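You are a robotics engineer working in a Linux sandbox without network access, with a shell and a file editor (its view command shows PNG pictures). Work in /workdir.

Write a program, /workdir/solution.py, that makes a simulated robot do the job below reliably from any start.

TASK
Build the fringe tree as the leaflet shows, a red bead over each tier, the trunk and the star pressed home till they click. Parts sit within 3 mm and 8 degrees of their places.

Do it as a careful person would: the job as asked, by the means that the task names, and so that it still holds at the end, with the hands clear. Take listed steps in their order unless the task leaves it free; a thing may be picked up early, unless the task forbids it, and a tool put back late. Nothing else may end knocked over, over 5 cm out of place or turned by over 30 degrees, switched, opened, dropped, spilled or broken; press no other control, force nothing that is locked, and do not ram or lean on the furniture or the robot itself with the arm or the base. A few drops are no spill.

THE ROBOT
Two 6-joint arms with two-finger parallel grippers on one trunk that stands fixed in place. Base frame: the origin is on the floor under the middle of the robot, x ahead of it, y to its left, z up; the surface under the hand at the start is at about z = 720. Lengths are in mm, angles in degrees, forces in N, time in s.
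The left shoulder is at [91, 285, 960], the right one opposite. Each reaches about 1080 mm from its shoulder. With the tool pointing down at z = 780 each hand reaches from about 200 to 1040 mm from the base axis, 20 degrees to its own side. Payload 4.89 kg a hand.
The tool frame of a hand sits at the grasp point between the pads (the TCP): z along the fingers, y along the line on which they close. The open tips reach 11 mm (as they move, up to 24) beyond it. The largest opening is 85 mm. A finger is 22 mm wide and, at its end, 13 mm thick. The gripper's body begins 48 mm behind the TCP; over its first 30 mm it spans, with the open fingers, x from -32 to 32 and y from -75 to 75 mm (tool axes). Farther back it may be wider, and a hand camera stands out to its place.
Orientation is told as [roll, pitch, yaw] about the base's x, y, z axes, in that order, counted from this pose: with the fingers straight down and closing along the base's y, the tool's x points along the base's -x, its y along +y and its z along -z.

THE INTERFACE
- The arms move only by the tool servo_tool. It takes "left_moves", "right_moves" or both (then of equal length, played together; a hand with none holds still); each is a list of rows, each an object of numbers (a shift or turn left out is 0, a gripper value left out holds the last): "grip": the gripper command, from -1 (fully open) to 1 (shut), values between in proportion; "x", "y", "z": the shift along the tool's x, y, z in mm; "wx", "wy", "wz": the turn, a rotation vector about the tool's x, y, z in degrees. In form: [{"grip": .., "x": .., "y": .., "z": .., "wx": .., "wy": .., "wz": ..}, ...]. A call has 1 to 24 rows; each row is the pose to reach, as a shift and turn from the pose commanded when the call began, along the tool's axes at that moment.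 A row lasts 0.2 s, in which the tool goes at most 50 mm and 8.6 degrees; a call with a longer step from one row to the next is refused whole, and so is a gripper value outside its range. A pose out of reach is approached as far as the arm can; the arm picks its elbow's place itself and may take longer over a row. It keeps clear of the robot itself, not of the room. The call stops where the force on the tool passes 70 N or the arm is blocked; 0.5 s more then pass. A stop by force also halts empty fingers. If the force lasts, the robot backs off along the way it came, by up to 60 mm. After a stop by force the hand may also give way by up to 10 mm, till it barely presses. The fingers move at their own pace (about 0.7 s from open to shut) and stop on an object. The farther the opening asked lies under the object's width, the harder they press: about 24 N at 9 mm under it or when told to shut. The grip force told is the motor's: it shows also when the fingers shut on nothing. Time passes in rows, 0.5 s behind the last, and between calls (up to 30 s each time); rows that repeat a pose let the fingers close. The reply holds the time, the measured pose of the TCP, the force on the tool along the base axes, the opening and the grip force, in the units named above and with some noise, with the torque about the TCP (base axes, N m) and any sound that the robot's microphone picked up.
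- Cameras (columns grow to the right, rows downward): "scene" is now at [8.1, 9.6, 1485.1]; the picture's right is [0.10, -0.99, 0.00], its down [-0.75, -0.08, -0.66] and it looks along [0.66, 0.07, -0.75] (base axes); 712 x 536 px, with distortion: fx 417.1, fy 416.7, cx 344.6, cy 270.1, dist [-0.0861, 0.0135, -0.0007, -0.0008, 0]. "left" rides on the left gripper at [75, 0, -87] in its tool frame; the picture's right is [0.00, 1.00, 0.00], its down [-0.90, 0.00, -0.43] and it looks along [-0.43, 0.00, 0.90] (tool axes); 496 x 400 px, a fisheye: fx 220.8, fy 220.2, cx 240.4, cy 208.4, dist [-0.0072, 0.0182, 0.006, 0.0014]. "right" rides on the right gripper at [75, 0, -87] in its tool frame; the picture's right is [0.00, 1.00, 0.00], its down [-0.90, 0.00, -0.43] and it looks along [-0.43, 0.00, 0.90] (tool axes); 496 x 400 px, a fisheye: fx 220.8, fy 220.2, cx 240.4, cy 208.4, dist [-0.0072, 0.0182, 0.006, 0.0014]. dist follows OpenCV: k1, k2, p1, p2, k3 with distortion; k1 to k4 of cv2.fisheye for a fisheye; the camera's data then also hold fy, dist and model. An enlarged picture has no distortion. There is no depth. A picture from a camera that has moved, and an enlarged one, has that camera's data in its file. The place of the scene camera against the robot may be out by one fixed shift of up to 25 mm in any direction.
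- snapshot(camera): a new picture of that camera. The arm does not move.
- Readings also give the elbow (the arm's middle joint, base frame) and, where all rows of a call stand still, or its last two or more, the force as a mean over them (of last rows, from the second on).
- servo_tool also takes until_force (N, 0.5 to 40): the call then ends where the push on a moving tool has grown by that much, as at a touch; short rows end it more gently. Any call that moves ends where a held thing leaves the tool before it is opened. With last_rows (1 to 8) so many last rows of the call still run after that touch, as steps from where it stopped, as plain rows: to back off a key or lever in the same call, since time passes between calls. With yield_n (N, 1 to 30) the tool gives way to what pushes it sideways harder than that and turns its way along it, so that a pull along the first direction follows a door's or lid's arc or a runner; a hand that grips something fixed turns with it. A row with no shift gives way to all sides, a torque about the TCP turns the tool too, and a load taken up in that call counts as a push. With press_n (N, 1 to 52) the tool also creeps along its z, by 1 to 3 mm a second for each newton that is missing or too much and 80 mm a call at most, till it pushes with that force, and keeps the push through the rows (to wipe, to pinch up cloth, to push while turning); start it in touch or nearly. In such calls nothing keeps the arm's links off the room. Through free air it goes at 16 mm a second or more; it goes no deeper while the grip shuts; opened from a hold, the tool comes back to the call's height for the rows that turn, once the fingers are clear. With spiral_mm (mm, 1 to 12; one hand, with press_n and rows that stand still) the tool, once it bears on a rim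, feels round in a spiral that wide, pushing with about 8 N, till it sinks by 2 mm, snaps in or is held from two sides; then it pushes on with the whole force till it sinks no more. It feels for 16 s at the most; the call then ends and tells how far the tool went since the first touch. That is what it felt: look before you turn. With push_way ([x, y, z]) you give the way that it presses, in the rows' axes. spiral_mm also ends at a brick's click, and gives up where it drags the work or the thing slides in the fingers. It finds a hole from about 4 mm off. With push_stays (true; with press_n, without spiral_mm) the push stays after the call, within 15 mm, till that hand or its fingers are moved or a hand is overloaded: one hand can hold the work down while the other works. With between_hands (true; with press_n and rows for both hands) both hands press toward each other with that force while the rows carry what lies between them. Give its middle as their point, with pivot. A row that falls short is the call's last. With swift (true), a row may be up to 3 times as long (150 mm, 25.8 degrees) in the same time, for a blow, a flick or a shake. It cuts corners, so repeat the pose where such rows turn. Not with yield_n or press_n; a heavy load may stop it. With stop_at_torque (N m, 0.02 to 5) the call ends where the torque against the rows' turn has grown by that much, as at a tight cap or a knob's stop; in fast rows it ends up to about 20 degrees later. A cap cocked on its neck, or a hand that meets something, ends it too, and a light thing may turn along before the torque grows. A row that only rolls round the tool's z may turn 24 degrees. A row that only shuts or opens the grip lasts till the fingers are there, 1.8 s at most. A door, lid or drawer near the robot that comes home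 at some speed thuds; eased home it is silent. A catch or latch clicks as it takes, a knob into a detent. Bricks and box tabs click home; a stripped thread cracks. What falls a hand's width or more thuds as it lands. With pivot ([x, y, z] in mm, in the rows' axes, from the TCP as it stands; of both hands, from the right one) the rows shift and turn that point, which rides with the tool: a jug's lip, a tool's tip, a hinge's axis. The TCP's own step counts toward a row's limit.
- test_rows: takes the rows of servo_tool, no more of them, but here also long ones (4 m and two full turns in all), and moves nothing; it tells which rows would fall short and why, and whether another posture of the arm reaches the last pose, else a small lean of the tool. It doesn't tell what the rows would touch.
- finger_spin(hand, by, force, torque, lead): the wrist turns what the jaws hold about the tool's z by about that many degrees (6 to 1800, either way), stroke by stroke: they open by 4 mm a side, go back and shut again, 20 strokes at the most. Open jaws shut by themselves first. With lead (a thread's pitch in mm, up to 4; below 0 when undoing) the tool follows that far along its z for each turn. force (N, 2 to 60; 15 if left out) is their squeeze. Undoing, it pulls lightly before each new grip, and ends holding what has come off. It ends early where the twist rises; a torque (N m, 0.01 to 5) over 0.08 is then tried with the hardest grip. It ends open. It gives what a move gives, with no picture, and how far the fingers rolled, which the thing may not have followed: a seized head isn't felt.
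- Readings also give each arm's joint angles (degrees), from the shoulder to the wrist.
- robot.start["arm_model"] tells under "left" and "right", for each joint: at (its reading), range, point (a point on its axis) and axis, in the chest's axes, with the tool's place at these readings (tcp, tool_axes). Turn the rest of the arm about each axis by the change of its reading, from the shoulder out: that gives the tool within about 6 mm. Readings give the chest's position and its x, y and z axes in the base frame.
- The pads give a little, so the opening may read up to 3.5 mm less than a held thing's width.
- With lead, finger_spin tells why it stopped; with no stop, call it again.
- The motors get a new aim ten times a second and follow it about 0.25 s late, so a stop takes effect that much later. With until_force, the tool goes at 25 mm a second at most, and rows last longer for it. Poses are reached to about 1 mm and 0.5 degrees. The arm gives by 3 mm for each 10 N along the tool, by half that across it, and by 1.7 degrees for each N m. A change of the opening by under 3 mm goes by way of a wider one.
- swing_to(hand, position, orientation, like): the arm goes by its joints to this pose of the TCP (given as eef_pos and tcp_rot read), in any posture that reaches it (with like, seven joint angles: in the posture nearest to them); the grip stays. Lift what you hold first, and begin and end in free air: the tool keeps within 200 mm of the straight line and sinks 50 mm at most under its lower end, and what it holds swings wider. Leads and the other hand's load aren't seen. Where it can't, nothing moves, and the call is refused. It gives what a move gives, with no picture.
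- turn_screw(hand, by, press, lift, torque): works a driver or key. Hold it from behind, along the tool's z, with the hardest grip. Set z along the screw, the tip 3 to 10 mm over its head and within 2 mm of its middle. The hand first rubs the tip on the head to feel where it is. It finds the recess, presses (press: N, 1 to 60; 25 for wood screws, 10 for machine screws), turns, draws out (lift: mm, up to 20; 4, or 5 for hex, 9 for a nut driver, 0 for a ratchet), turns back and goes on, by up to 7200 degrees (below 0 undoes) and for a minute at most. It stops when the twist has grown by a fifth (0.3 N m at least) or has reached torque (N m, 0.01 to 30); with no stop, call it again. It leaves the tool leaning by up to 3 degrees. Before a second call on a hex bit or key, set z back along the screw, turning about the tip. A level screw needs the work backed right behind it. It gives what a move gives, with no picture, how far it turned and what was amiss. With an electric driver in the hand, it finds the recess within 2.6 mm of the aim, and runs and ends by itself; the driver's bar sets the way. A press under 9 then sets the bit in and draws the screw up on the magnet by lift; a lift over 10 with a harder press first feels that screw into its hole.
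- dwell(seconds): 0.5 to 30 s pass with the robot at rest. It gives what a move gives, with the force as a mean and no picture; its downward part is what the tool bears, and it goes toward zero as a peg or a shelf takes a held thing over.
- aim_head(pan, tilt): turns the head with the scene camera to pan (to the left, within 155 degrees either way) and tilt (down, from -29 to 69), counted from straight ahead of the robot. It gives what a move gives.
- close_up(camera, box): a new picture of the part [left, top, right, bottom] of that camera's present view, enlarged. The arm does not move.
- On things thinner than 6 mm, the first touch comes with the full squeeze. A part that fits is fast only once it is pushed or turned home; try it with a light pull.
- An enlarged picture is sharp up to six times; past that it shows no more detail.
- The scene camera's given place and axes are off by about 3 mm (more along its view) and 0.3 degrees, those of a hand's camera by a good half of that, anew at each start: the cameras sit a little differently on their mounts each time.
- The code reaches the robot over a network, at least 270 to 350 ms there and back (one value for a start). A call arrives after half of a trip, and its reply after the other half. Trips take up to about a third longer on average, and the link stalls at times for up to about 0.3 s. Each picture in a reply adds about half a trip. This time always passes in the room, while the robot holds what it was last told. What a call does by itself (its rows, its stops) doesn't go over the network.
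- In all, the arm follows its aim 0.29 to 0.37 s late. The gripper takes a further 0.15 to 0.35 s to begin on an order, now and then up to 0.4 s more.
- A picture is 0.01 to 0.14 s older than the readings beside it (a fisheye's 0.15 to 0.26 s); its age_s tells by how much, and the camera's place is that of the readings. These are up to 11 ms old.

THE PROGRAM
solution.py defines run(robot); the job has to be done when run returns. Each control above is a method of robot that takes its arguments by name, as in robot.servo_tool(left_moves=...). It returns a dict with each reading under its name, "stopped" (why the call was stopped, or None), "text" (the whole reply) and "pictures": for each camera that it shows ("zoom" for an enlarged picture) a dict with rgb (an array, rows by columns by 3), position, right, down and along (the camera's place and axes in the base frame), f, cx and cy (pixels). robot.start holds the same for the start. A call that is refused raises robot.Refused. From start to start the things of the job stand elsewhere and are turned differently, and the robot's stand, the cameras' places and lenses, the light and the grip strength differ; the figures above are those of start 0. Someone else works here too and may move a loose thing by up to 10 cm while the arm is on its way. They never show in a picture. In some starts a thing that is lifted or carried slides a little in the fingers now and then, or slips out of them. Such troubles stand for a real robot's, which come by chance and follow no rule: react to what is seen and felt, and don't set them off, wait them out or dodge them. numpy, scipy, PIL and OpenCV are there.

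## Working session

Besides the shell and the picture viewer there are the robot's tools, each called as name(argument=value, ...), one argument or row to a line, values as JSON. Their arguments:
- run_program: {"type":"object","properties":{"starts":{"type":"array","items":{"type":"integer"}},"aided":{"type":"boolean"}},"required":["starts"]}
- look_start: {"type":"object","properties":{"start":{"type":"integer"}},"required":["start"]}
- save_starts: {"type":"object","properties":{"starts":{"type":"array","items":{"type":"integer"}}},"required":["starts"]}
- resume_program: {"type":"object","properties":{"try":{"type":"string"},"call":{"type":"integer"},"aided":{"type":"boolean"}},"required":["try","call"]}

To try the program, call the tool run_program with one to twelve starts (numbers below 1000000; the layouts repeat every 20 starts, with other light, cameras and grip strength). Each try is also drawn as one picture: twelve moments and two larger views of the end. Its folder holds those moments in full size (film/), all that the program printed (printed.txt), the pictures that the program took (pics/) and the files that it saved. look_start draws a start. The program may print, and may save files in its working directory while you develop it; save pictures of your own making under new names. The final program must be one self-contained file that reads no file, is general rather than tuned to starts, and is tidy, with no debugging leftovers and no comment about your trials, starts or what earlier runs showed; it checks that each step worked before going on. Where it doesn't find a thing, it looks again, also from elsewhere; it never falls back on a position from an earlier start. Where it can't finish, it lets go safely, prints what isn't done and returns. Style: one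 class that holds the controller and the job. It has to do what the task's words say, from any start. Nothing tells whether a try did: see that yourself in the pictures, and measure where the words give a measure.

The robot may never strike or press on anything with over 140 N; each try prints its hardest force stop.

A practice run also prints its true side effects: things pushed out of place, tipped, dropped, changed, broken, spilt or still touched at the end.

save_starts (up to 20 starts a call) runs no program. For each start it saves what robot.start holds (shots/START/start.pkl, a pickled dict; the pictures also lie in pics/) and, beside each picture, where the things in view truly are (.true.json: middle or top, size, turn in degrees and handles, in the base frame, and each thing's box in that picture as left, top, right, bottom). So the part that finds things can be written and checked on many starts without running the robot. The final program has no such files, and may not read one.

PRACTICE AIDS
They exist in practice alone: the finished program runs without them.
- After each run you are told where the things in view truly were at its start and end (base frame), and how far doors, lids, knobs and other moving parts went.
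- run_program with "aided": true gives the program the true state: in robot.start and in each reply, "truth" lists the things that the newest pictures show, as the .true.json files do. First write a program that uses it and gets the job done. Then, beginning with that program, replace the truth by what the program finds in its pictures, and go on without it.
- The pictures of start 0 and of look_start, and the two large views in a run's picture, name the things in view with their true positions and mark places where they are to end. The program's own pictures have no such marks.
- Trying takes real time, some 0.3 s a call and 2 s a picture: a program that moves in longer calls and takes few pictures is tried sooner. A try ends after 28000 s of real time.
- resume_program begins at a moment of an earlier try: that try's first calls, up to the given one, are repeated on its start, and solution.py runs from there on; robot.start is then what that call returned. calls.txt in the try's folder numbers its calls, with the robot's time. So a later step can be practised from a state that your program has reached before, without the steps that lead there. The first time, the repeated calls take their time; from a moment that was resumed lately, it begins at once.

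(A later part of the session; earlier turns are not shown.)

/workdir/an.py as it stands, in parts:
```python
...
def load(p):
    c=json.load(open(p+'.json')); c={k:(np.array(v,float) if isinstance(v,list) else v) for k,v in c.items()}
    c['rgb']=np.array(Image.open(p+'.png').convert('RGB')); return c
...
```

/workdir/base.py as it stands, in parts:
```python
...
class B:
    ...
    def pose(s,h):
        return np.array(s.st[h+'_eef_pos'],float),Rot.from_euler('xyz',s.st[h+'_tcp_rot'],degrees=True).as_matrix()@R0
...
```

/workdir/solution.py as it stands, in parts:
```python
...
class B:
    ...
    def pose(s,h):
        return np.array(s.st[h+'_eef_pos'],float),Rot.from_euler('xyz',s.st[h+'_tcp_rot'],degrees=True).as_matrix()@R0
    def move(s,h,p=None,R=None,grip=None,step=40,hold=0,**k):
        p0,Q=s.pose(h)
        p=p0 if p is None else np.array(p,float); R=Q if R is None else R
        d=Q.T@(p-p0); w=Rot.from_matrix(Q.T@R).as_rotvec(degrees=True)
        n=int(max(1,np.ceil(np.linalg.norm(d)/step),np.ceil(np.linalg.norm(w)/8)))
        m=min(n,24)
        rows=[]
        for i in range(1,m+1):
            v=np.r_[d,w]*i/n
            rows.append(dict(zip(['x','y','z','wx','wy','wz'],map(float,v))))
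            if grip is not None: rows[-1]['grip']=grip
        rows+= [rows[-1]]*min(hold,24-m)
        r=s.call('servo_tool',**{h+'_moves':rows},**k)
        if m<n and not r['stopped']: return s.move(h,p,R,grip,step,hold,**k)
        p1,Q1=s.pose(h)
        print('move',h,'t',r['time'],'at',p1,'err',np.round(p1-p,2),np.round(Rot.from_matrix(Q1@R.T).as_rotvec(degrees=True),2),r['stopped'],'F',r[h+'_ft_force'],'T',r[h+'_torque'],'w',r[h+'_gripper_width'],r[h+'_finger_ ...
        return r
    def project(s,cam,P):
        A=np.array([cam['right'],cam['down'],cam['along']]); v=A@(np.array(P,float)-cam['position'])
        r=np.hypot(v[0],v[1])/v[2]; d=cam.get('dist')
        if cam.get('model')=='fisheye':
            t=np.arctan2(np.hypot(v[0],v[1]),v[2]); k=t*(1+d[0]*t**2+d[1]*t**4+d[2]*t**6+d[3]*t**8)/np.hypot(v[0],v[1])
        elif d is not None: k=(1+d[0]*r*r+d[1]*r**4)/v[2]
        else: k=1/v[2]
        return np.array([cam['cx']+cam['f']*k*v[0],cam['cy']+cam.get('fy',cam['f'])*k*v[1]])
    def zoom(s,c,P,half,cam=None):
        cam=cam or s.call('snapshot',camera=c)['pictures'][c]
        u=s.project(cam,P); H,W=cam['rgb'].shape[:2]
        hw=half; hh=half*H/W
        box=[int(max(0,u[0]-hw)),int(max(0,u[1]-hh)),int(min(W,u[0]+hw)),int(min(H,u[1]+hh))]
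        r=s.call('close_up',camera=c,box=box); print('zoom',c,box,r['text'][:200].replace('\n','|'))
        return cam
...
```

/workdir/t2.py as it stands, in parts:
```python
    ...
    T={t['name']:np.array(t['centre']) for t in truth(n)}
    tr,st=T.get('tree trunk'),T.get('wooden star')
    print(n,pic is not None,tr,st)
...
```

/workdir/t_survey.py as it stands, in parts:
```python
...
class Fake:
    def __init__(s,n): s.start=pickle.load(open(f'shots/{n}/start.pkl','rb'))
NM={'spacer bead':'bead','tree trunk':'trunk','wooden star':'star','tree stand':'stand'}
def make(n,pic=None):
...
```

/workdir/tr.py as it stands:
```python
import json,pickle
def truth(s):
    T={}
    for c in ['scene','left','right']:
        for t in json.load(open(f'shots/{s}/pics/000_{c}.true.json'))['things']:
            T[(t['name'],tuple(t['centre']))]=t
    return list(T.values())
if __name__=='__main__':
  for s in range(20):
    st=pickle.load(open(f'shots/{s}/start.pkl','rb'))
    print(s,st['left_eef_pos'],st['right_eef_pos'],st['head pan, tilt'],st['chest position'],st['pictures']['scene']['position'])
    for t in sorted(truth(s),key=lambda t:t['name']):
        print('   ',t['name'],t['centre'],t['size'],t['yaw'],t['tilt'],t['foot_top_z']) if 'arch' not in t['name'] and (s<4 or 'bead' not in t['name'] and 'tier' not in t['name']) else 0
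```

View /tmp/b.png

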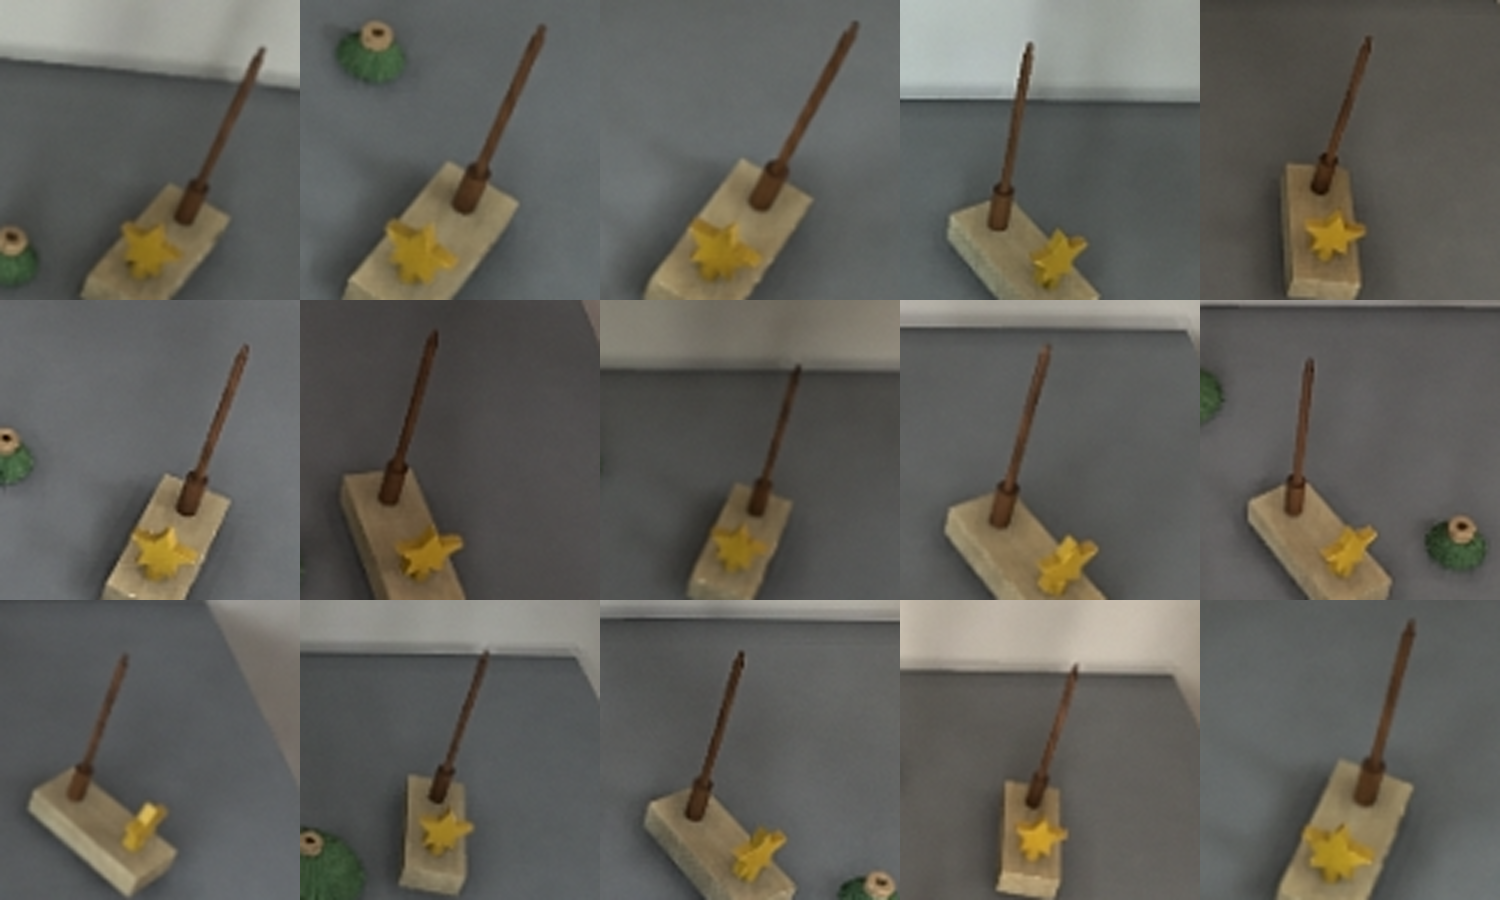

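```bash
cd /workdir && python - <<'EOF'
s=open('core.py').read()
s=s.replace("""            if 14 < blob['width'] < 80 and blob['length'] > 30 and blob['free'] > .1:
                add('star', blob['middle'] - UP * 28)""","""            if 14 < blob['width'] < 80 and blob['length'] > 30 and blob['free'] > .01:
                add('star', blob['middle'] - UP * 28)""")
s=s.replace("""                trunks.append(self.fit([view], 'trunk', guess, level, (20, 20, .1, .1, .1, .1), 10, (FOOT, TRUNK)))""",
"""                near = self.zoom('scene', guess + UP * 90, 90)
                trunks.append(self.fit([near], 'trunk', guess, level, (20, 20, .1, .1, .1, .1), 10, (FOOT, TRUNK)))""")
open('core.py','w').write(s)
EOF
cat > dev.py <<'EOF'


# ---------------------------------------------------------------- development wrapper
import sys, traceback, re, time as _time
_log = open('log.txt', 'w', buffering=1)
_NM = {'spacer bead': 'bead', 'tree trunk': 'trunk', 'wooden star': 'star', 'tree stand': 'stand'}
SAVE_FITS = True


def _r(v, n=1):
    return np.round(np.asarray(v, float), n).tolist()


def _origin(t, name):
    c = np.array(t['centre'], float)
    lo, hi = t['foot_top_z']
    if name == 'stand':
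        return np.r_[c[:2], hi]
    if name in TIERS:
        return np.r_[c[:2], hi - HUB]
    return np.r_[c[:2], lo]


class Dev(FringeTree):
    count = 0
    nfit = 0
    depth = 0

    def log(self, *a):
        print('%4d %6.1f' % (self.count, self.state.get('time', 0)), ' ' * self.depth, *a, file=_log)

    def call(self, control, **arguments):
        self.count += 1
        reply = super().call(control, **arguments)
        h = self.hand
        extra = [l for l in reply['text'].split('\n') if not re.match(r'(time|left_|right_|chest|head|truth)', l) and l.strip()]
        opts = {k: v for k, v in arguments.items() if not k.endswith('_moves') and k != 'push_way'}
        n = len(arguments.get(h + '_moves', []))
        if control == 'servo_tool':
            self.log('  servo', h[0], n, opts or '', _r(self.state[h + '_eef_pos']), 'F', _r(self.state[h + '_ft_force']),
                     'w', self.state[h + '_gripper_width'], self.state[h + '_finger_force'], '|'.join(extra)[:400])
        elif control not in ('close_up', 'snapshot'):
            self.log('  ', control, opts, '|'.join(extra)[:400])
        return reply

    def fit(self, views, name, place, axes, *a, **k):
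        p, ax, share = super().fit(views, name, place, axes, *a, **k)
        if views[0]['rgb'].shape[1] == 712 and views[0].get('dist') is not None and len(views[0]['dist']) == 5:
            return p, ax, share
        self.nfit += 1
        msg = ''
        truth = self.state.get('truth')
        if truth:
            truth = truth['things'] if isinstance(truth, dict) else truth
            c = [t for t in truth if _NM.get(t['name'], t['name'].replace(' fringe', '')) == name]
            if c:
                t = min(c, key=lambda t: np.linalg.norm(_origin(t, name) - p))
                msg = 'ERR %s ttilt %s' % (_r(p - _origin(t, name)), t['tilt'])
        self.log('FIT', self.nfit, name, _r(p), 'moved', _r(p - place), 'turn', _r(turn_of(axes.T @ ax)), 'tilt %.1f' % tilt_of(ax), 'share %.2f' % share, msg)
        if SAVE_FITS:
            span = k.get('span', a[2] if len(a) > 2 else (-99, 999))
            for i, v in enumerate(views):
                im = np.ascontiguousarray(v['rgb'][..., ::-1])
                pts = self.outline(v, name, p, ax, span)[0]
                if len(pts):
                    for u in self.project(v, p + pts @ ax.T):
                        cv2.circle(im, tuple(int(round(x * 4)) for x in u), 3, (255, 255, 0), -1, cv2.LINE_AA, 2)
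                cv2.putText(im, '%d %s %.2f' % (self.nfit, name, share), (4, 16), 0, .55, (255, 0, 255), 1, cv2.LINE_AA)
                cv2.imwrite('fit%03d%s.jpg' % (self.nfit, 'abcd'[i] if i else ''), im)
        return p, ax, share


def _trace(name):
    inner = getattr(FringeTree, name)

    def method(self, *a, **k):
        self.log(name, *[x for x in a if isinstance(x, (str, int, float))])
        self.depth += 1
        try:
            out = inner(self, *a, **k)
        except Exception as e:
            self.log('!!', name, repr(e))
            raise
        finally:
            self.depth -= 1
        if name == 'survey':
            self.log('things', [(t['name'], _r(t['place'], 0)) for t in self.things], 'stand', None if self.stand is None else _r(self.stand))
        if name in ('calibrate', 'align_scene'):
            self.log('mount', {c: _r(e, 2) for c, e in self.mount_error.items()}, 'stand', _r(self.stand, 2), 'res', _r(getattr(self, 'residual', [0])[10:]))
        if name == 'plan_pick':
            self.log('->', out[0]['name'], _r(out[0]['place']), out[1], 'az %.0f' % azimuth_of(out[2]))
        if name in ('inspect', 'pick') and self.held:
            self.log('held', _r(self.held[1]), 'tilt %.1f' % tilt_of(self.load()[1]))
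        if name in ('lower', 'press'):
            self.log('->', out if not isinstance(out, float) else round(out, 2), 'load', _r(self.load()[0]) if self.held else None)
        return out
    setattr(Dev, name, method)


for _n in ('survey calibrate align_scene plan_pick pick inspect find_tip lower press let_go plant_trunk thread crown park').split():
    if hasattr(FringeTree, _n):
        _trace(_n)


def run(robot):
    job = Dev(robot)
    try:
        job.build()
    except Exception:
        job.log(traceback.format_exc())
        print(traceback.format_exc()[-300:])
    job.log('END', _time.process_time())
EOF
cat core.py dev.py > solution.py; python -c "import solution"; rm -f log.txt
```

```text
(no output)
```

run_program(
  starts=[0,1,2],
  aided=true,
)

```text
start 0: the program ran to its end; ended at 57 s after 23 calls; force stops 0; side effects: none; picture: runs/008_start0/film.png
truly, at the start (base frame, mm): tree stand middle [543.0, 151.0, 743.0], turned 165.0 degrees; largest fringe tier middle [713.0, 34.0, 744.0], turned 86.0 degrees; spacer bead middle [562.0, 281.0, 727.0], turned -162.0 degrees; large fringe tier middle [723.0, 221.0, 742.0], turned 47.0 degrees; spacer bead middle [437.0, 297.0, 727.0], turned 3.0 degrees; medium fringe tier middle [453.0, -21.0, 740.0], turned -76.0 degrees; spacer bead middle [753.0, 436.0, 727.0], turned -37.0 degrees; small fringe tier middle [635.0, 418.0, 738.0], turned 132.0 degrees; spacer bead middle [524.0, 406.0, 727.0], turned 92.0 degrees; smallest fringe tier middle [401.0, -136.0, 736.0], turned -179.0 degrees; spacer bead middle [513.0, 351.0, 727.0], turned 69.0 degrees; tree trunk middle [826.0, -186.0, 832.0], turned -64.0 degrees; wooden star middle [754.0, -221.0, 779.0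], turned -64.0 degrees; blue cord arch middle [665.0, 621.0, 770.0], turned 0.0 degrees; green cord arch middle [665.0, 665.0, 784.0], turned 0.0 degrees; orange cord arch middle [665.0, 709.0, 798.0], turned 0.0 degrees
truly, at the end (base frame, mm): tree stand middle [543.0, 151.0, 743.0], turned 165.0 degrees; largest fringe tier middle [713.0, 34.0, 744.0], turned 86.0 degrees; spacer bead middle [562.0, 281.0, 727.0], turned -162.0 degrees; large fringe tier middle [723.0, 221.0, 742.0], turned 47.0 degrees; spacer bead middle [437.0, 297.0, 727.0], turned 3.0 degrees; medium fringe tier middle [453.0, -21.0, 740.0], turned -76.0 degrees; spacer bead middle [753.0, 436.0, 727.0], turned -37.0 degrees; small fringe tier middle [635.0, 418.0, 738.0], turned 132.0 degrees; spacer bead middle [524.0, 406.0, 727.0], turned 92.0 degrees; smallest fringe tier middle [401.0, -136.0, 736.0], turned -179.0 degrees; spacer bead middle [513.0, 351.0, 727.0], turned 69.0 degrees; tree trunk middle [826.0, -186.0, 832.0], turned -64.0 degrees; wooden star middle [754.0, -221.0, 779.0], turned -64.0 degrees; tree leaflet middle [929.0, 360.0, 853.0], turned -90.0 degrees; orange cord arch middle [665.0, 709.0, 798.0], turned 0.0 degrees; green cord arch middle [665.0, 665.0, 784.0], turned 0.0 degrees
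^^^^^^^^^^^^^^^^^^^^^^^^^^
  File "solution.py", line 216, in travel
    poses = self.route(place, axes, 130 if self.held else 210)
  File "solution.py", line 213, in route
    raise RuntimeError('there is no free way for the %s arm' % self.hand)
RuntimeError: there is no free way for the right arm

start 1: the program ran to its end; ended at 33 s after 13 calls; force stops 0; side effects: none; picture: runs/008_start1/film.png
truly, at the start (base frame, mm): tree stand middle [582.0, -63.0, 743.0], turned -172.0 degrees; largest fringe tier middle [865.0, -71.0, 744.0], turned 62.0 degrees; spacer bead middle [522.0, 124.0, 727.0], turned -34.0 degrees; large fringe tier middle [618.0, 139.0, 742.0], turned -172.0 degrees; spacer bead middle [465.0, 69.0, 727.0], turned -37.0 degrees; medium fringe tier middle [336.0, -102.0, 740.0], turned -14.0 degrees; spacer bead middle [500.0, 301.0, 727.0], turned -133.0 degrees; small fringe tier middle [682.0, 301.0, 738.0], turned -172.0 degrees; spacer bead middle [483.0, 200.0, 727.0], turned -14.0 degrees; smallest fringe tier middle [473.0, -219.0, 736.0], turned 21.0 degrees; spacer bead middle [462.0, 135.0, 727.0], turned 65.0 degrees; tree trunk middle [656.0, -308.0, 832.0], turned -97.0 degrees; wooden star middle [576.0, -298.0, 779.0], turned -97.0 degrees; trunk holder middle [616.0, -303.0, 740.0], turned -97.0 degrees; tree leaflet middle [879.0, 260.0, 853.0], turned -90.0 degrees; blue cord arch middle [615.0, 521.0, 770.0], turned 0.0 degrees
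truly, at the end (base frame, mm): tree stand middle [582.0, -63.0, 743.0], turned -172.0 degrees; largest fringe tier middle [865.0, -71.0, 744.0], turned 62.0 degrees; spacer bead middle [522.0, 124.0, 727.0], turned -34.0 degrees; large fringe tier middle [618.0, 139.0, 742.0], turned -172.0 degrees; spacer bead middle [465.0, 69.0, 727.0], turned -37.0 degrees; medium fringe tier middle [336.0, -102.0, 740.0], turned -14.0 degrees; spacer bead middle [500.0, 301.0, 727.0], turned -133.0 degrees; small fringe tier middle [682.0, 301.0, 738.0], turned -172.0 degrees; spacer bead middle [483.0, 200.0, 727.0], turned -14.0 degrees; smallest fringe tier middle [473.0, -219.0, 736.0], turned 21.0 degrees; spacer bead middle [462.0, 135.0, 727.0], turned 65.0 degrees; tree trunk middle [656.0, -308.0, 832.0], turned -97.0 degrees; wooden star middle [576.0, -298.0, 779.0], turned -97.0 degrees; trunk holder middle [616.0, -303.0, 740.0], turned -97.0 degrees; tree leaflet middle [879.0, 260.0, 853.0], turned -90.0 degrees
^^^^^^^^^^^^^^^^^^^^^^^^^^^
  File "solution.py", line 216, in travel
    poses = self.route(place, axes, 130 if self.held else 210)
  File "solution.py", line 213, in route
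    raise RuntimeError('there is no free way for the %s arm' % self.hand)
RuntimeError: there is no free way for the left arm

start 2: the program ran to its end; ended at 60 s after 24 calls; force stops 0; side effects: none; picture: runs/008_start2/film.png
truly, at the start (base frame, mm): tree stand middle [533.0, 101.0, 743.0], turned 72.0 degrees; largest fringe tier middle [787.0, -120.0, 744.0], turned -97.0 degrees; spacer bead middle [769.0, -16.0, 727.0], turned -29.0 degrees; large fringe tier middle [719.0, 140.0, 742.0], turned 41.0 degrees; spacer bead middle [743.0, 397.0, 727.0], turned 159.0 degrees; medium fringe tier middle [613.0, -143.0, 740.0], turned 132.0 degrees; spacer bead middle [658.0, -40.0, 727.0], turned -145.0 degrees; small fringe tier middle [668.0, 298.0, 738.0], turned -174.0 degrees; spacer bead middle [471.0, 223.0, 727.0], turned 26.0 degrees; smallest fringe tier middle [425.0, -246.0, 736.0], turned -98.0 degrees; spacer bead middle [553.0, 371.0, 727.0], turned 46.0 degrees; tree trunk middle [666.0, -330.0, 832.0], turned -56.0 degrees; wooden star middle [600.0, -376.0, 779.0], turned -56.0 degrees; trunk holder middle [633.0, -353.0, 740.0], turned -56.0 degrees; tree leaflet middle [929.0, 260.0, 853.0], turned -90.0 degrees; blue cord arch middle [665.0, 521.0, 770.0], turned 0.0 degrees
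truly, at the end (base frame, mm): tree stand middle [533.0, 101.0, 743.0], turned 72.0 degrees; largest fringe tier middle [787.0, -120.0, 744.0], turned -97.0 degrees; spacer bead middle [769.0, -16.0, 727.0], turned -29.0 degrees; large fringe tier middle [719.0, 140.0, 742.0], turned 41.0 degrees; spacer bead middle [743.0, 397.0, 727.0], turned 159.0 degrees; medium fringe tier middle [613.0, -143.0, 740.0], turned 132.0 degrees; spacer bead middle [658.0, -40.0, 727.0], turned -145.0 degrees; small fringe tier middle [668.0, 298.0, 738.0], turned -174.0 degrees; spacer bead middle [471.0, 223.0, 727.0], turned 26.0 degrees; smallest fringe tier middle [425.0, -246.0, 736.0], turned -98.0 degrees; spacer bead middle [553.0, 371.0, 727.0], turned 46.0 degrees; tree trunk middle [666.0, -330.0, 832.0], turned -56.0 degrees; wooden star middle [600.0, -376.0, 779.0], turned -56.0 degrees; orange cord arch middle [665.0, 609.0, 798.0], turned 0.0 degrees; tree leaflet middle [929.0, 260.0, 853.0], turned -90.0 degrees; green cord arch middle [665.0, 565.0, 784.0], turned 0.0 degrees
^^^^^^^^^^^^^^^^^^^^^^^^^^
  File "solution.py", line 216, in travel
    poses = self.route(place, axes, 130 if self.held else 210)
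  File "solution.py", line 213, in route
    raise RuntimeError('there is no free way for the %s arm' % self.hand)
RuntimeError: there is no free way for the right arm
```

```bash
cd /workdir && for s in 0 1 2; do echo == $s; grep -v '^ *File\|\^\^' runs/008_start$s/log.txt | cut -c1-330; done; ls runs/008_start0
```

```text
== 0
   0    0.0  park
   1    5.0     servo l 20  [600.4, 571.3, 1199.8] F [-0.2, -0.2, -0.4] w 85.3 0.1 left joints allow a turn about the tool's z of: [240.0, -100.0]
   1    5.0  park
   2   10.0     servo r 20  [599.0, -565.2, 1198.6] F [0.4, 0.3, -0.2] w 85.3 0.1 right joints allow a turn about the tool's z of: [100.0, -240.0]
   3   11.4     aim_head {'pan': 0, 'tilt': 49} 
   3   11.4  survey
   3   11.4   park
   5   11.4   FIT 1 trunk [808.0, -189.9, 726.0] moved [-5.6, 0.5, -0.0] turn [0.1, -0.0, 0.0] tilt 0.1 share 0.95 ERR [-18.0, -3.9, -0.0] ttilt 0
   5   11.4  things [('smallest tier', [388.0, -141.0, 741.0]), ('medium tier', [440.0, -26.0, 748.0]), ('small tier', [623.0, 413.0, 744.0]), ('largest tier', [699.0, 28.0, 756.0]), ('large tier', [710.0, 215.0, 752.0]), ('bead', [423.0, 290.0, 720.0]), ('bead', [499.0, 344.0, 720.0]), ('bead', [509.0, 399.0, 720.0]), ('bead', 
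   5   11.4  calibrate left
   5   11.4   park
   6   17.9     servo l 16  [447.1, 334.6, 911.0] F [-0.9, 0.0, 0.1] w 85.3 0.1 left joints allow a turn about the tool's z of: [240.0, -110.0]
   7   17.9   FIT 2 stand [543.9, 148.2, 758.9] moved [14.3, 3.1, -7.1] turn [-0.0, -0.0, 0.0] tilt 0.0 share 1.00 ERR [0.9, -2.8, -7.1] ttilt 0
   8   21.2     servo l 8  [516.6, 203.7, 819.0] F [0.0, -0.3, -0.5] w 85.3 0.1 left joints allow a turn about the tool's z of: [280.0, -70.0]
   9   21.2   FIT 3 stand [543.0, 149.6, 760.0] moved [-1.0, 1.4, 1.1] turn [-0.0, -0.0, 0.0] tilt 0.0 share 1.00 ERR [-0.0, -1.4, -6.0] ttilt 0
  10   25.9     servo l 15  [554.1, 162.5, 867.0] F [0.0, -0.3, 0.4] w 85.3 0.1 left joints allow a turn about the tool's z of: [240.0, -100.0]
  11   25.9   FIT 4 stand [544.7, 154.2, 760.6] moved [1.7, 4.6, 0.6] turn [-0.0, 0.0, 0.0] tilt 0.0 share 1.00 ERR [1.7, 3.2, -5.4] ttilt 0
  12   30.5     servo l 14  [570.1, 139.4, 840.1] F [0.5, 0.7, -0.3] w 85.3 0.0 left joints allow a turn about the tool's z of: [160.0, -180.0]
  13   30.5   FIT 5 stand [544.2, 151.0, 759.6] moved [-0.4, -3.3, -1.1] turn [-0.0, -0.0, 0.0] tilt 0.0 share 0.96 ERR [1.2, -0.0, -6.4] ttilt 0
  13   30.5  mount {'scene': [0.0, 0.0, 0.0, 0.0, 0.0, 0.0], 'right': [0.0, 0.0, 0.0, 0.0, 0.0, 0.0], 'left': [-0.67, -1.63, -5.46, -0.13, 0.05, 0.05]} stand [542.91, 151.03, 765.78] res [-0.5, 0.9, 0.8, 0.4, -0.3, -0.4, -0.2, -0.0, -0.1, 0.1, -0.1, -0.0]
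  13   30.5  calibrate right
  13   30.5   park
  14   35.1      servo l 15  [619.4, 249.3, 1200.8] F [-0.2, 0.2, 0.4] w 85.3 0.0 left joints allow a turn about the tool's z of: [190.0, -150.0]
  15   38.9      servo l 14  [598.6, 567.4, 1202.2] F [0.2, -0.2, 1.0] w 85.3 0.1 left joints allow a turn about the tool's z of: [240.0, -100.0]
  16   44.3     servo r 22  [541.0, -63.5, 910.9] F [0.4, -1.3, -0.5] w 85.3 0.0 right joints allow a turn about the tool's z of: [70.0, -270.0]
  17   44.3   FIT 6 stand [544.5, 152.9, 764.3] moved [1.5, 1.9, -1.5] turn [0.0, 0.0, 0.0] tilt 0.0 share 1.00 ERR [1.5, 1.9, -1.7] ttilt 0
  18   47.5     servo r 8  [546.2, 93.3, 823.4] F [-0.5, 0.3, 0.5] w 85.3 0.0 right joints allow a turn about the tool's z of: [50.0, -290.0]
  19   47.5   FIT 7 stand [544.6, 151.0, 765.7] moved [0.1, -1.9, 1.4] turn [-0.0, -0.0, 0.0] tilt 0.0 share 0.99 ERR [1.6, -0.0, -0.3] ttilt 0
  20   52.1     servo r 15  [557.4, 144.0, 873.4] F [0.0, 0.7, 0.3] w 85.3 0.1 right joints allow a turn about the tool's z of: [100.0, -240.0]
  21   52.1   FIT 8 stand [545.2, 151.6, 766.5] moved [0.7, 0.6, 0.8] turn [-0.0, 0.0, 0.0] tilt 0.0 share 0.95 ERR [2.2, 0.6, 0.5] ttilt 0
  22   56.5     servo r 14  [561.6, 170.7, 847.1] F [0.0, 1.3, -0.9] w 85.3 0.0 right joints allow a turn about the tool's z of: [180.0, -160.0]
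  23   56.5   FIT 9 stand [544.1, 152.7, 766.2] moved [-1.1, 1.2, -0.2] turn [0.0, 0.0, -0.0] tilt 0.0 share 0.98 ERR [1.1, 1.7, 0.2] ttilt 0
  23   56.5  mount {'scene': [0.0, 0.0, 0.0, 0.0, 0.0, 0.0], 'right': [-0.69, -1.24, -0.21, -0.08, 0.03, 0.02], 'left': [-0.67, -1.63, -5.46, -0.13, 0.05, 0.05]} stand [543.97, 151.62, 766.78] res [0.0, -1.4, 1.2, 0.0, 0.5, -0.2, -0.0, -0.1, -0.4, 0.0, 0.1, -0.7]
  23   56.5  align_scene
  23   56.5   park
  23   56.5    !! park RuntimeError('there is no free way for the right arm')
  23   56.5   !! align_scene RuntimeError('there is no free way for the right arm')
  23   56.5  Traceback (most recent call last):
    job.build()
    self.prepare()
    self.align_scene()
    out = inner(self, *a, **k)
    self.park()
    out = inner(self, *a, **k)
    self.travel(place, leaning(180 + side * 100, 0))
    poses = self.route(place, axes, 130 if self.held else 210)
    raise RuntimeError('there is no free way for the %s arm' % self.hand)
RuntimeError: there is no free way for the right arm

  23   56.5  END 3.579475939
== 1
   0    0.0  park
   1    4.8     servo l 19  [598.9, 569.8, 1198.0] F [-0.1, -0.5, -0.7] w 85.1 0.1 left joints allow a turn about the tool's z of: [240.0, -100.0]
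   1    4.8  park
   2   10.2     servo r 22  [599.3, -569.5, 1198.9] F [-0.4, -0.2, 0.3] w 85.1 0.0 right joints allow a turn about the tool's z of: [100.0, -240.0]
   3   11.6     aim_head {'pan': 0, 'tilt': 49} 
   3   11.6  survey
   3   11.6   park
   5   11.6   FIT 1 trunk [659.0, -295.0, 726.0] moved [-3.8, 0.5, -0.0] turn [0.0, -0.0, 0.0] tilt 0.1 share 0.96 ERR [3.0, 13.0, -0.0] ttilt 0
   5   11.6  things [('medium tier', [343.0, -89.0, 748.0]), ('smallest tier', [480.0, -206.0, 741.0]), ('large tier', [624.0, 151.0, 752.0]), ('small tier', [690.0, 313.0, 744.0]), ('largest tier', [871.0, -59.0, 756.0]), ('bead', [467.0, 147.0, 720.0]), ('bead', [470.0, 81.0, 720.0]), ('bead', [489.0, 212.0, 720.0]), ('bead', 
   5   11.6  calibrate left
   5   11.6   park
   6   19.1     servo l 20  [558.6, 157.3, 915.6] F [0.5, 0.0, -0.6] w 85.1 0.0 left joints allow a turn about the tool's z of: [270.0, -80.0]
   7   19.1   FIT 2 stand [583.7, -66.3, 763.6] moved [-3.4, -15.8, -2.4] turn [-0.0, 0.0, 0.0] tilt 0.0 share 1.00 ERR [1.7, -3.3, -2.4] ttilt 0
   8   22.7     servo l 9  [571.8, -10.5, 822.6] F [0.2, 0.2, 0.0] w 85.1 0.1 left joints allow a turn about the tool's z of: [290.0, -50.0]
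   9   22.7   FIT 3 stand [583.5, -64.4, 764.4] moved [-0.2, 1.9, 0.8] turn [-0.0, 0.0, 0.0] tilt 0.0 share 0.98 ERR [1.5, -1.4, -1.6] ttilt 0
  10   27.5     servo l 15  [595.8, -53.4, 867.7] F [0.9, 0.4, 0.1] w 85.1 0.1 left joints allow a turn about the tool's z of: [240.0, -100.0]
  11   27.5   FIT 4 stand [583.4, -64.2, 763.8] moved [-0.1, 0.2, -0.5] turn [-0.0, 0.0, -0.0] tilt 0.0 share 1.00 ERR [1.4, -1.2, -2.2] ttilt 0
  12   32.1     servo l 14  [605.4, -82.6, 844.4] F [0.5, 0.2, 0.7] w 85.1 0.2 left joints allow a turn about the tool's z of: [160.0, -180.0]
  13   32.1   FIT 5 stand [581.2, -64.1, 763.6] moved [-2.2, 0.1, -0.3] turn [-0.0, -0.0, -0.0] tilt 0.0 share 0.97 ERR [-0.8, -1.1, -2.4] ttilt 0
  13   32.1  mount {'scene': [0.0, 0.0, 0.0, 0.0, 0.0, 0.0], 'right': [0.0, 0.0, 0.0, 0.0, 0.0, 0.0], 'left': [1.35, -0.25, -1.67, -0.2, -0.06, 0.06]} stand [582.26, -63.54, 765.98] res [-0.0, 1.0, 0.8, 0.4, -0.6, -0.4, -0.5, 0.4, -0.3, 0.1, -0.3, 0.0]
  13   32.1  calibrate right
  13   32.1   park
  13   32.1    !! park RuntimeError('there is no free way for the left arm')
  13   32.1   !! calibrate RuntimeError('there is no free way for the left arm')
  13   32.1  Traceback (most recent call last):
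    job.build()
    self.prepare()
    self.calibrate(hand)
    out = inner(self, *a, **k)
    self.use(hand)
    self.park()
    out = inner(self, *a, **k)
    self.travel(place, leaning(180 + side * 100, 0))
    poses = self.route(place, axes, 130 if self.held else 210)
    raise RuntimeError('there is no free way for the %s arm' % self.hand)
RuntimeError: there is no free way for the left arm

  13   32.1  END 2.935629804
== 2
   0    0.0  park
   1    5.1     servo l 20  [599.8, 569.0, 1199.4] F [-0.6, 0.1, 0.5] w 85.2 0.1 left joints allow a turn about the tool's z of: [240.0, -100.0]
   1    5.1  park
   2   10.5     servo r 22  [599.6, -569.3, 1199.3] F [-0.5, -0.6, 0.0] w 85.1 0.1 right joints allow a turn about the tool's z of: [100.0, -240.0]
   3   12.0     aim_head {'pan': 0, 'tilt': 49} 
   3   12.0  survey
   3   12.0   park
   5   12.0   FIT 1 trunk [400.7, -581.0, 726.0] moved [-6.8, 3.2, -0.0] turn [-0.0, 0.0, -0.0] tilt 0.0 share 0.05 ERR [-265.3, -251.0, -0.0] ttilt 0
   6   12.0   FIT 2 trunk [672.3, -330.3, 726.0] moved [-5.8, 0.8, -0.0] turn [-0.0, 0.0, 0.0] tilt 0.0 share 0.96 ERR [6.3, -0.3, -0.0] ttilt 0
   6   12.0  things [('smallest tier', [437.0, -246.0, 741.0]), ('medium tier', [623.0, -145.0, 748.0]), ('small tier', [678.0, 293.0, 744.0]), ('large tier', [729.0, 137.0, 752.0]), ('largest tier', [796.0, -121.0, 756.0]), ('bead', [482.0, 217.0, 720.0]), ('bead', [562.0, 363.0, 720.0]), ('bead', [666.0, -43.0, 720.0]), ('bead
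   6   12.0  calibrate left
   6   12.0   park
   7   19.6     servo l 17  [472.6, 293.4, 914.5] F [-0.2, -0.4, -0.5] w 85.2 0.1 left joints allow a turn about the tool's z of: [250.0, -100.0]
   8   19.6   FIT 3 stand [535.3, 98.8, 760.9] moved [-8.1, 2.8, -5.1] turn [0.0, -0.0, -0.0] tilt 0.0 share 1.00 ERR [2.3, -2.2, -5.1] ttilt 0
   9   23.1     servo l 8  [513.6, 155.6, 820.2] F [-1.0, 0.3, -0.2] w 85.2 0.0 left joints allow a turn about the tool's z of: [280.0, -60.0]
  10   23.1   FIT 4 stand [534.1, 100.1, 762.5] moved [-1.2, 1.3, 1.6] turn [-0.0, -0.0, -0.0] tilt 0.0 share 1.00 ERR [1.1, -0.9, -3.5] ttilt 0
  11   27.8     servo l 15  [546.5, 111.3, 867.9] F [0.3, 0.0, 0.8] w 85.2 0.0 left joints allow a turn about the tool's z of: [240.0, -100.0]
  12   27.8   FIT 5 stand [535.3, 102.3, 762.9] moved [1.2, 2.2, 0.4] turn [0.0, -0.0, -0.0] tilt 0.0 share 1.00 ERR [2.3, 1.3, -3.1] ttilt 0
  13   32.4     servo l 14  [560.4, 89.0, 842.4] F [-0.2, 0.6, -0.8] w 85.2 0.0 left joints allow a turn about the tool's z of: [160.0, -180.0]
  14   32.4   FIT 6 stand [534.9, 99.9, 762.6] moved [-0.4, -2.3, -0.3] turn [0.0, 0.0, -0.0] tilt 0.0 share 1.00 ERR [1.9, -1.1, -3.4] ttilt 0
  14   32.4  mount {'scene': [0.0, 0.0, 0.0, 0.0, 0.0, 0.0], 'right': [0.0, 0.0, 0.0, 0.0, 0.0, 0.0], 'left': [-0.93, -1.09, -2.59, -0.04, 0.26, 0.03]} stand [534.01, 100.48, 765.66] res [-0.7, 0.9, 1.1, -0.2, -0.3, -0.4, 0.8, -0.5, 0.0, -0.2, 0.5, -0.4]
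  14   32.4  calibrate right
  14   32.4   park
  15   37.1      servo l 15  [619.6, 211.2, 1198.3] F [0.3, 0.4, -0.2] w 85.2 0.0 left joints allow a turn about the tool's z of: [190.0, -150.0]
  16   41.0      servo l 14  [598.8, 572.8, 1204.2] F [0.2, -1.0, 0.0] w 85.2 0.1 left joints allow a turn about the tool's z of: [240.0, -100.0]
  17   46.3     servo r 21  [520.4, -110.8, 910.6] F [-0.8, 0.0, 0.7] w 85.1 0.0 right joints allow a turn about the tool's z of: [80.0, -260.0]
  18   46.3   FIT 7 stand [532.5, 105.8, 762.6] moved [-1.5, 5.3, -3.0] turn [-0.0, -0.0, -0.0] tilt 0.0 share 1.00 ERR [-0.5, 4.8, -3.4] ttilt 0
  19   49.6     servo r 8  [531.5, 46.2, 821.4] F [0.1, 0.0, 0.4] w 85.1 0.2 right joints allow a turn about the tool's z of: [50.0, -290.0]
  20   49.6   FIT 8 stand [532.5, 104.1, 762.8] moved [-0.0, -1.6, 0.2] turn [-0.0, -0.0, -0.0] tilt 0.0 share 1.00 ERR [-0.5, 3.1, -3.2] ttilt 0
  21   54.5     servo r 15  [544.3, 95.6, 869.0] F [-0.2, 0.2, -0.4] w 85.1 0.0 right joints allow a turn about the tool's z of: [100.0, -240.0]
  22   54.5   FIT 9 stand [533.5, 100.1, 761.8] moved [1.0, -4.0, -1.0] turn [0.0, -0.0, 0.0] tilt 0.0 share 0.99 ERR [0.5, -0.9, -4.2] ttilt 0
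  23   59.1     servo r 14  [553.7, 121.6, 843.1] F [-0.3, -0.3, -0.7] w 85.1 0.0 right joints allow a turn about the tool's z of: [180.0, -160.0]
  24   59.1   FIT 10 stand [532.9, 99.6, 761.9] moved [-0.6, -0.5, 0.1] turn [0.0, 0.0, -0.0] tilt 0.0 share 0.99 ERR [-0.1, -1.4, -4.1] ttilt 0
  24   59.1  mount {'scene': [0.0, 0.0, 0.0, 0.0, 0.0, 0.0], 'right': [0.55, 0.33, -4.18, -0.27, 0.07, -0.05], 'left': [-0.93, -1.09, -2.59, -0.04, 0.26, 0.03]} stand [533.14, 101.09, 766.68] res [0.1, -0.9, 0.6, 0.5, 0.5, 0.1, -0.7, -0.6, -0.1, 0.1, 0.5, -0.2]
  24   59.1  align_scene
  24   59.1   park
  24   59.1    !! park RuntimeError('there is no free way for the right arm')
  24   59.1   !! align_scene RuntimeError('there is no free way for the right arm')
  24   59.1  Traceback (most recent call last):
    job.build()
    self.prepare()
    self.align_scene()
    out = inner(self, *a, **k)
    self.park()
    out = inner(self, *a, **k)
    self.travel(place, leaning(180 + side * 100, 0))
    poses = self.route(place, axes, 130 if self.held else 210)
    raise RuntimeError('there is no free way for the %s arm' % self.hand)
RuntimeError: there is no free way for the right arm

  24   59.1  END 4.087244964
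calls.txt
film
film.png
fit001.jpg
fit002.jpg
fit003.jpg
fit004.jpg
fit005.jpg
fit006.jpg
fit007.jpg
fit008.jpg
fit009.jpg
log.txt
pics
printed.txt
solution.py
```

```bash
cd /workdir && head -30 runs/008_start1/calls.txt | cut -c1-200; ls runs/008_start1/pics | head -40; cat > t3.py <<'EOF'
from t_survey import *
j=FringeTree(Fake(1))
pic=load(sorted(glob.glob('runs/008_start1/pics/*_scene.png'))[-1][:-4])
j.park=lambda:None; j.snapshot=lambda c:j.prepared(pic,'scene'); j.zoom=lambda *a:j.prepared(pic,'scene'); j.survey()
def setpose(h,p,ax):
    j.state[h+'_eef_pos']=p; j.state[h+'_tcp_rot']=Rotation.from_matrix(ax@TOOL_DOWN).as_euler('xyz',degrees=True)
j.hand='left'
setpose('right',[599.3, -569.5, 1198.9],leaning(80,0))
heading=np.degrees(j.heading('left', j.stand - j.arms['left']['base']))
setpose('left',[605.4, -82.6, 844.4],leaning(heading-190,25))
print(j.arms)
s=j.pose(); place=j.arms['left']['base'] + [540, 150, 240]; axes=leaning(280,0)
first,last=(np.r_[s[0][:2],1200],s[1]),(place,axes)
for p in j.swing(first,last,210): print(p[0].round(),round(azimuth_of(p[1])),round(j.clearance('left',*p)),round(j.skeleton('left',*p)[1],2))
Image.fromarray(np.clip(j.unknown*2,0,255)[::-1,::-1].astype('u1')).resize((800,520),0).save('/tmp/a.png')
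EOF
python t3.py
```

```text
1 4.8 s servo_tool
2 10.2 s servo_tool
3 11.6 s aim_head
4 12.0 s snapshot
5 13.7 s close_up
6 19.1 s servo_tool
7 19.5 s close_up
8 22.7 s servo_tool
9 23.1 s close_up
10 27.5 s servo_tool
11 27.9 s close_up
12 32.1 s servo_tool
13 32.5 s close_up
000_left.json
000_left.png
000_right.json
000_right.png
000_scene.json
000_scene.png
005_scene.json
005_scene.png
006_zoom.json
006_zoom.png
009_zoom.json
009_zoom.png
011_zoom.json
011_zoom.png
014_zoom.json
014_zoom.png
016_zoom.json
016_zoom.png
{'left': {'base': array([ 59.9, 420.1, 960. ]), 'upper': np.float64(424.99502250977406), 'fore': np.float64(391.9534919943733), 'offset': np.float64(134.03638), 'link': np.float64(99.94890364430086), 'hand': np.float64(242.02284159806555)}, 'right': {'base': array([  59.9, -419.9,  960. ]), 'upper': np.float64(424.980332431453), 'fore': np.float64(391.98922999692144), 'offset': np.float64(133.98536000000001), 'link': np.float64(100.0220475695234), 'hand': np.float64(241.99999999999997)}}
[ 619.  -54. 1200.] 146 -100 -1.31
[ 632.  -25. 1200.] 153 -100 -1.11
[ 644.    4. 1200.] 160 -100 -0.9
[ 655.   35. 1200.] 167 -100 -0.69
[ 665.   65. 1200.] 174 -100 -0.48
[ 675.   97. 1200.] -179 -100 -0.27
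[ 683.  129. 1200.] -172 -100 -0.06
[ 689.  162. 1200.] -164 210 0.15
[ 694.  196. 1200.] -157 207 0.36
[ 697.  231. 1200.] -150 204 0.57
[ 698.  266. 1200.] -143 203 0.77
[ 697.  301. 1200.] -136 202 0.98
[ 694.  337. 1200.] -129 202 1
[ 688.  372. 1200.] -122 203 1
[ 680.  408. 1200.] -115 204 1
[ 669.  442. 1200.] -108 202 1
[ 656.  476. 1200.] -101 198 1
[ 639.  509. 1200.] -94 197 1
[ 621.  540. 1200.] -87 197 1
[ 600.  570. 1200.] -80 197 1
```

```bash
cd /workdir && python - <<'EOF'
s=open('core.py').read()
a=s.index("    def route(self"); b=s.index("    def travel(self")
s=s[:a]+'''    def above(self, pose, rise):
        """A pose lifted, and drawn in toward the shoulder as far as the arm's reach demands."""
        place = pose[0] + UP * rise
        inward = unit((self.arms[self.hand]['base'] - place) * [1, 1, 0])
        options = [place + inward * pull for pull in np.arange(0, rise + 1, 20)]
        return max(options, key=lambda option: min(.1, self.skeleton(self.hand, option, pose[1])[1])), pose[1]

    def route(self, place, axes, speed):
        """The lowest way up, over and down to a pose that keeps clear of everything."""
        start, end = self.pose(), (place, axes)

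        def clear(poses, margin):
            return all(self.clearance(self.hand, *pose) > margin for pose in poses)

        def tops(pose):
            margin = min(25, self.clearance(self.hand, *pose)) - 4
            lifted = [(rise, self.above(pose, rise)) for rise in range(0, 450, 45)]
            return [(rise, top, self.clearance(self.hand, *top)) for rise, top in lifted
                    if clear(self.line(pose, top, 200), margin)]

        pairs = sorted(itertools.product(tops(start), tops(end)), key=lambda pair: pair[0][0] + pair[1][0])
        for wanted in (28, 14):
            for (rise, first, gap), (drop, last, other_gap) in pairs:
                if min(gap, other_gap) > wanted and clear(self.swing(first, last, 200), wanted - 3):
                    return (self.line(start, first, speed) * (rise > 0) + self.swing(first, last, speed)
                            + self.line(last, end, speed))
        raise RuntimeError('there is no free way for the %s arm' % self.hand)

'''+s[b:]
s=s.replace("import cv2\n","import itertools\n\nimport cv2\n",1)
open('core.py','w').write(s)
EOF
cat core.py dev.py > solution.py; cat >> t3.py <<'EOF'
t=time.time(); R=j.route(place,axes,210); print(time.time()-t,[p[0].round().tolist() for p in R])
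EOF
python t3.py | tail -1
```

```text
0.27556300163269043 [[619.0, -54.0, 862.0], [632.0, -25.0, 880.0], [644.0, 4.0, 898.0], [655.0, 35.0, 916.0], [665.0, 65.0, 933.0], [675.0, 97.0, 951.0], [683.0, 129.0, 969.0], [689.0, 162.0, 987.0], [694.0, 196.0, 1004.0], [697.0, 231.0, 1022.0], [698.0, 266.0, 1040.0], [697.0, 301.0, 1058.0], [694.0, 337.0, 1076.0], [688.0, 372.0, 1093.0], [680.0, 408.0, 1111.0], [669.0, 442.0, 1129.0], [656.0, 476.0, 1147.0], [639.0, 509.0, 1164.0], [621.0, 540.0, 1182.0], [600.0, 570.0, 1200.0], [600.0, 570.0, 1200.0]]
```

run_program(
  starts=[0,1],
  aided=true,
)

```text
start 0: the program ran to its end; ended at 186 s after 81 calls; force stops 0; side effects: tree bead is still touched; picture: runs/009_start0/film.png
truly, at the start (base frame, mm): tree stand middle [543.0, 151.0, 743.0], turned 165.0 degrees; largest fringe tier middle [713.0, 34.0, 744.0], turned 86.0 degrees; spacer bead middle [562.0, 281.0, 727.0], turned -162.0 degrees; large fringe tier middle [723.0, 221.0, 742.0], turned 47.0 degrees; spacer bead middle [437.0, 297.0, 727.0], turned 3.0 degrees; medium fringe tier middle [453.0, -21.0, 740.0], turned -76.0 degrees; spacer bead middle [753.0, 436.0, 727.0], turned -37.0 degrees; small fringe tier middle [635.0, 418.0, 738.0], turned 132.0 degrees; spacer bead middle [524.0, 406.0, 727.0], turned 92.0 degrees; smallest fringe tier middle [401.0, -136.0, 736.0], turned -179.0 degrees; spacer bead middle [513.0, 351.0, 727.0], turned 69.0 degrees; tree trunk middle [826.0, -186.0, 832.0], turned -64.0 degrees; wooden star middle [754.0, -221.0, 779.0], turned -64.0 degrees; blue cord arch middle [665.0, 621.0, 770.0], turned 0.0 degrees; green cord arch middle [665.0, 665.0, 784.0], turned 0.0 degrees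; orange cord arch middle [665.0, 709.0, 798.0], turned 0.0 degrees
truly, at the end (base frame, mm): tree stand middle [543.0, 151.0, 743.0], turned 165.0 degrees; largest fringe tier middle [543.0, 152.0, 794.0], turned 96.0 degrees; spacer bead middle [562.0, 281.0, 727.0], turned -162.0 degrees; large fringe tier middle [723.0, 221.0, 742.0], turned 47.0 degrees; spacer bead middle [468.0, 136.0, 978.0], turned -14.0 degrees; medium fringe tier middle [453.0, -21.0, 740.0], turned -76.0 degrees; spacer bead middle [753.0, 436.0, 727.0], turned -37.0 degrees; small fringe tier middle [635.0, 418.0, 738.0], turned 132.0 degrees; spacer bead middle [524.0, 406.0, 727.0], turned 92.0 degrees; smallest fringe tier middle [401.0, -136.0, 736.0], turned -179.0 degrees; spacer bead middle [513.0, 351.0, 727.0], turned 69.0 degrees; tree trunk middle [543.0, 151.0, 848.0], turned -35.0 degrees; wooden star middle [754.0, -221.0, 779.0], turned -63.0 degrees; orange cord arch middle [665.0, 709.0, 798.0], turned 0.0 degrees; green cord arch middle [665.0, 665.0, 784.0], turned 0.0 degrees; blue cord arch middle [665.0, 621.0, 770.0], turned 0.0 degrees
on.py", line 904, in thread
    self.inspect()
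    ~~~~~~~~~~~~^^
  File "solution.py", line 1037, in method
    out = inner(self, *a, **k)
  File "solution.py", line 822, in inspect
    raise RuntimeError('the %s is not seen in the fingers' % name)
RuntimeError: the bead is not seen in the fingers

start 1: the program ran to its end; ended at 92 s after 38 calls; force stops 0; side effects: tree trunk is still touched; picture: runs/009_start1/film.png
truly, at the start (base frame, mm): tree stand middle [582.0, -63.0, 743.0], turned -172.0 degrees; largest fringe tier middle [865.0, -71.0, 744.0], turned 62.0 degrees; spacer bead middle [522.0, 124.0, 727.0], turned -34.0 degrees; large fringe tier middle [618.0, 139.0, 742.0], turned -172.0 degrees; spacer bead middle [465.0, 69.0, 727.0], turned -37.0 degrees; medium fringe tier middle [336.0, -102.0, 740.0], turned -14.0 degrees; spacer bead middle [500.0, 301.0, 727.0], turned -133.0 degrees; small fringe tier middle [682.0, 301.0, 738.0], turned -172.0 degrees; spacer bead middle [483.0, 200.0, 727.0], turned -14.0 degrees; smallest fringe tier middle [473.0, -219.0, 736.0], turned 21.0 degrees; spacer bead middle [462.0, 135.0, 727.0], turned 65.0 degrees; tree trunk middle [656.0, -308.0, 832.0], turned -97.0 degrees; wooden star middle [576.0, -298.0, 779.0], turned -97.0 degrees; trunk holder middle [616.0, -303.0, 740.0], turned -97.0 degrees; tree leaflet middle [879.0, 260.0, 853.0], turned -90.0 degrees; blue cord arch middle [615.0, 521.0, 770.0], turned 0.0 degrees
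truly, at the end (base frame, mm): tree stand middle [582.0, -63.0, 743.0], turned -172.0 degrees; largest fringe tier middle [865.0, -71.0, 744.0], turned 62.0 degrees; spacer bead middle [522.0, 124.0, 727.0], turned -34.0 degrees; large fringe tier middle [618.0, 139.0, 742.0], turned -172.0 degrees; spacer bead middle [465.0, 69.0, 727.0], turned -37.0 degrees; medium fringe tier middle [336.0, -102.0, 740.0], turned -14.0 degrees; spacer bead middle [500.0, 301.0, 727.0], turned -133.0 degrees; small fringe tier middle [682.0, 301.0, 738.0], turned -172.0 degrees; spacer bead middle [483.0, 200.0, 727.0], turned -14.0 degrees; smallest fringe tier middle [473.0, -219.0, 736.0], turned 21.0 degrees; spacer bead middle [462.0, 135.0, 727.0], turned 65.0 degrees; tree trunk middle [583.0, -16.0, 909.0], turned -87.0 degrees; wooden star middle [577.0, -298.0, 779.0], turned -97.0 degrees; trunk holder middle [616.0, -303.0, 740.0], turned -97.0 degrees; orange cord arch middle [615.0, 609.0, 798.0], turned 0.0 degrees; green cord arch middle [615.0, 565.0, 784.0], turned 0.0 degrees
, line 880, in plant_trunk
    self.inspect()
    ~~~~~~~~~~~~^^
  File "solution.py", line 1037, in method
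    out = inner(self, *a, **k)
  File "solution.py", line 822, in inspect
    raise RuntimeError('the %s is not seen in the fingers' % name)
RuntimeError: the trunk is not seen in the fingers
```

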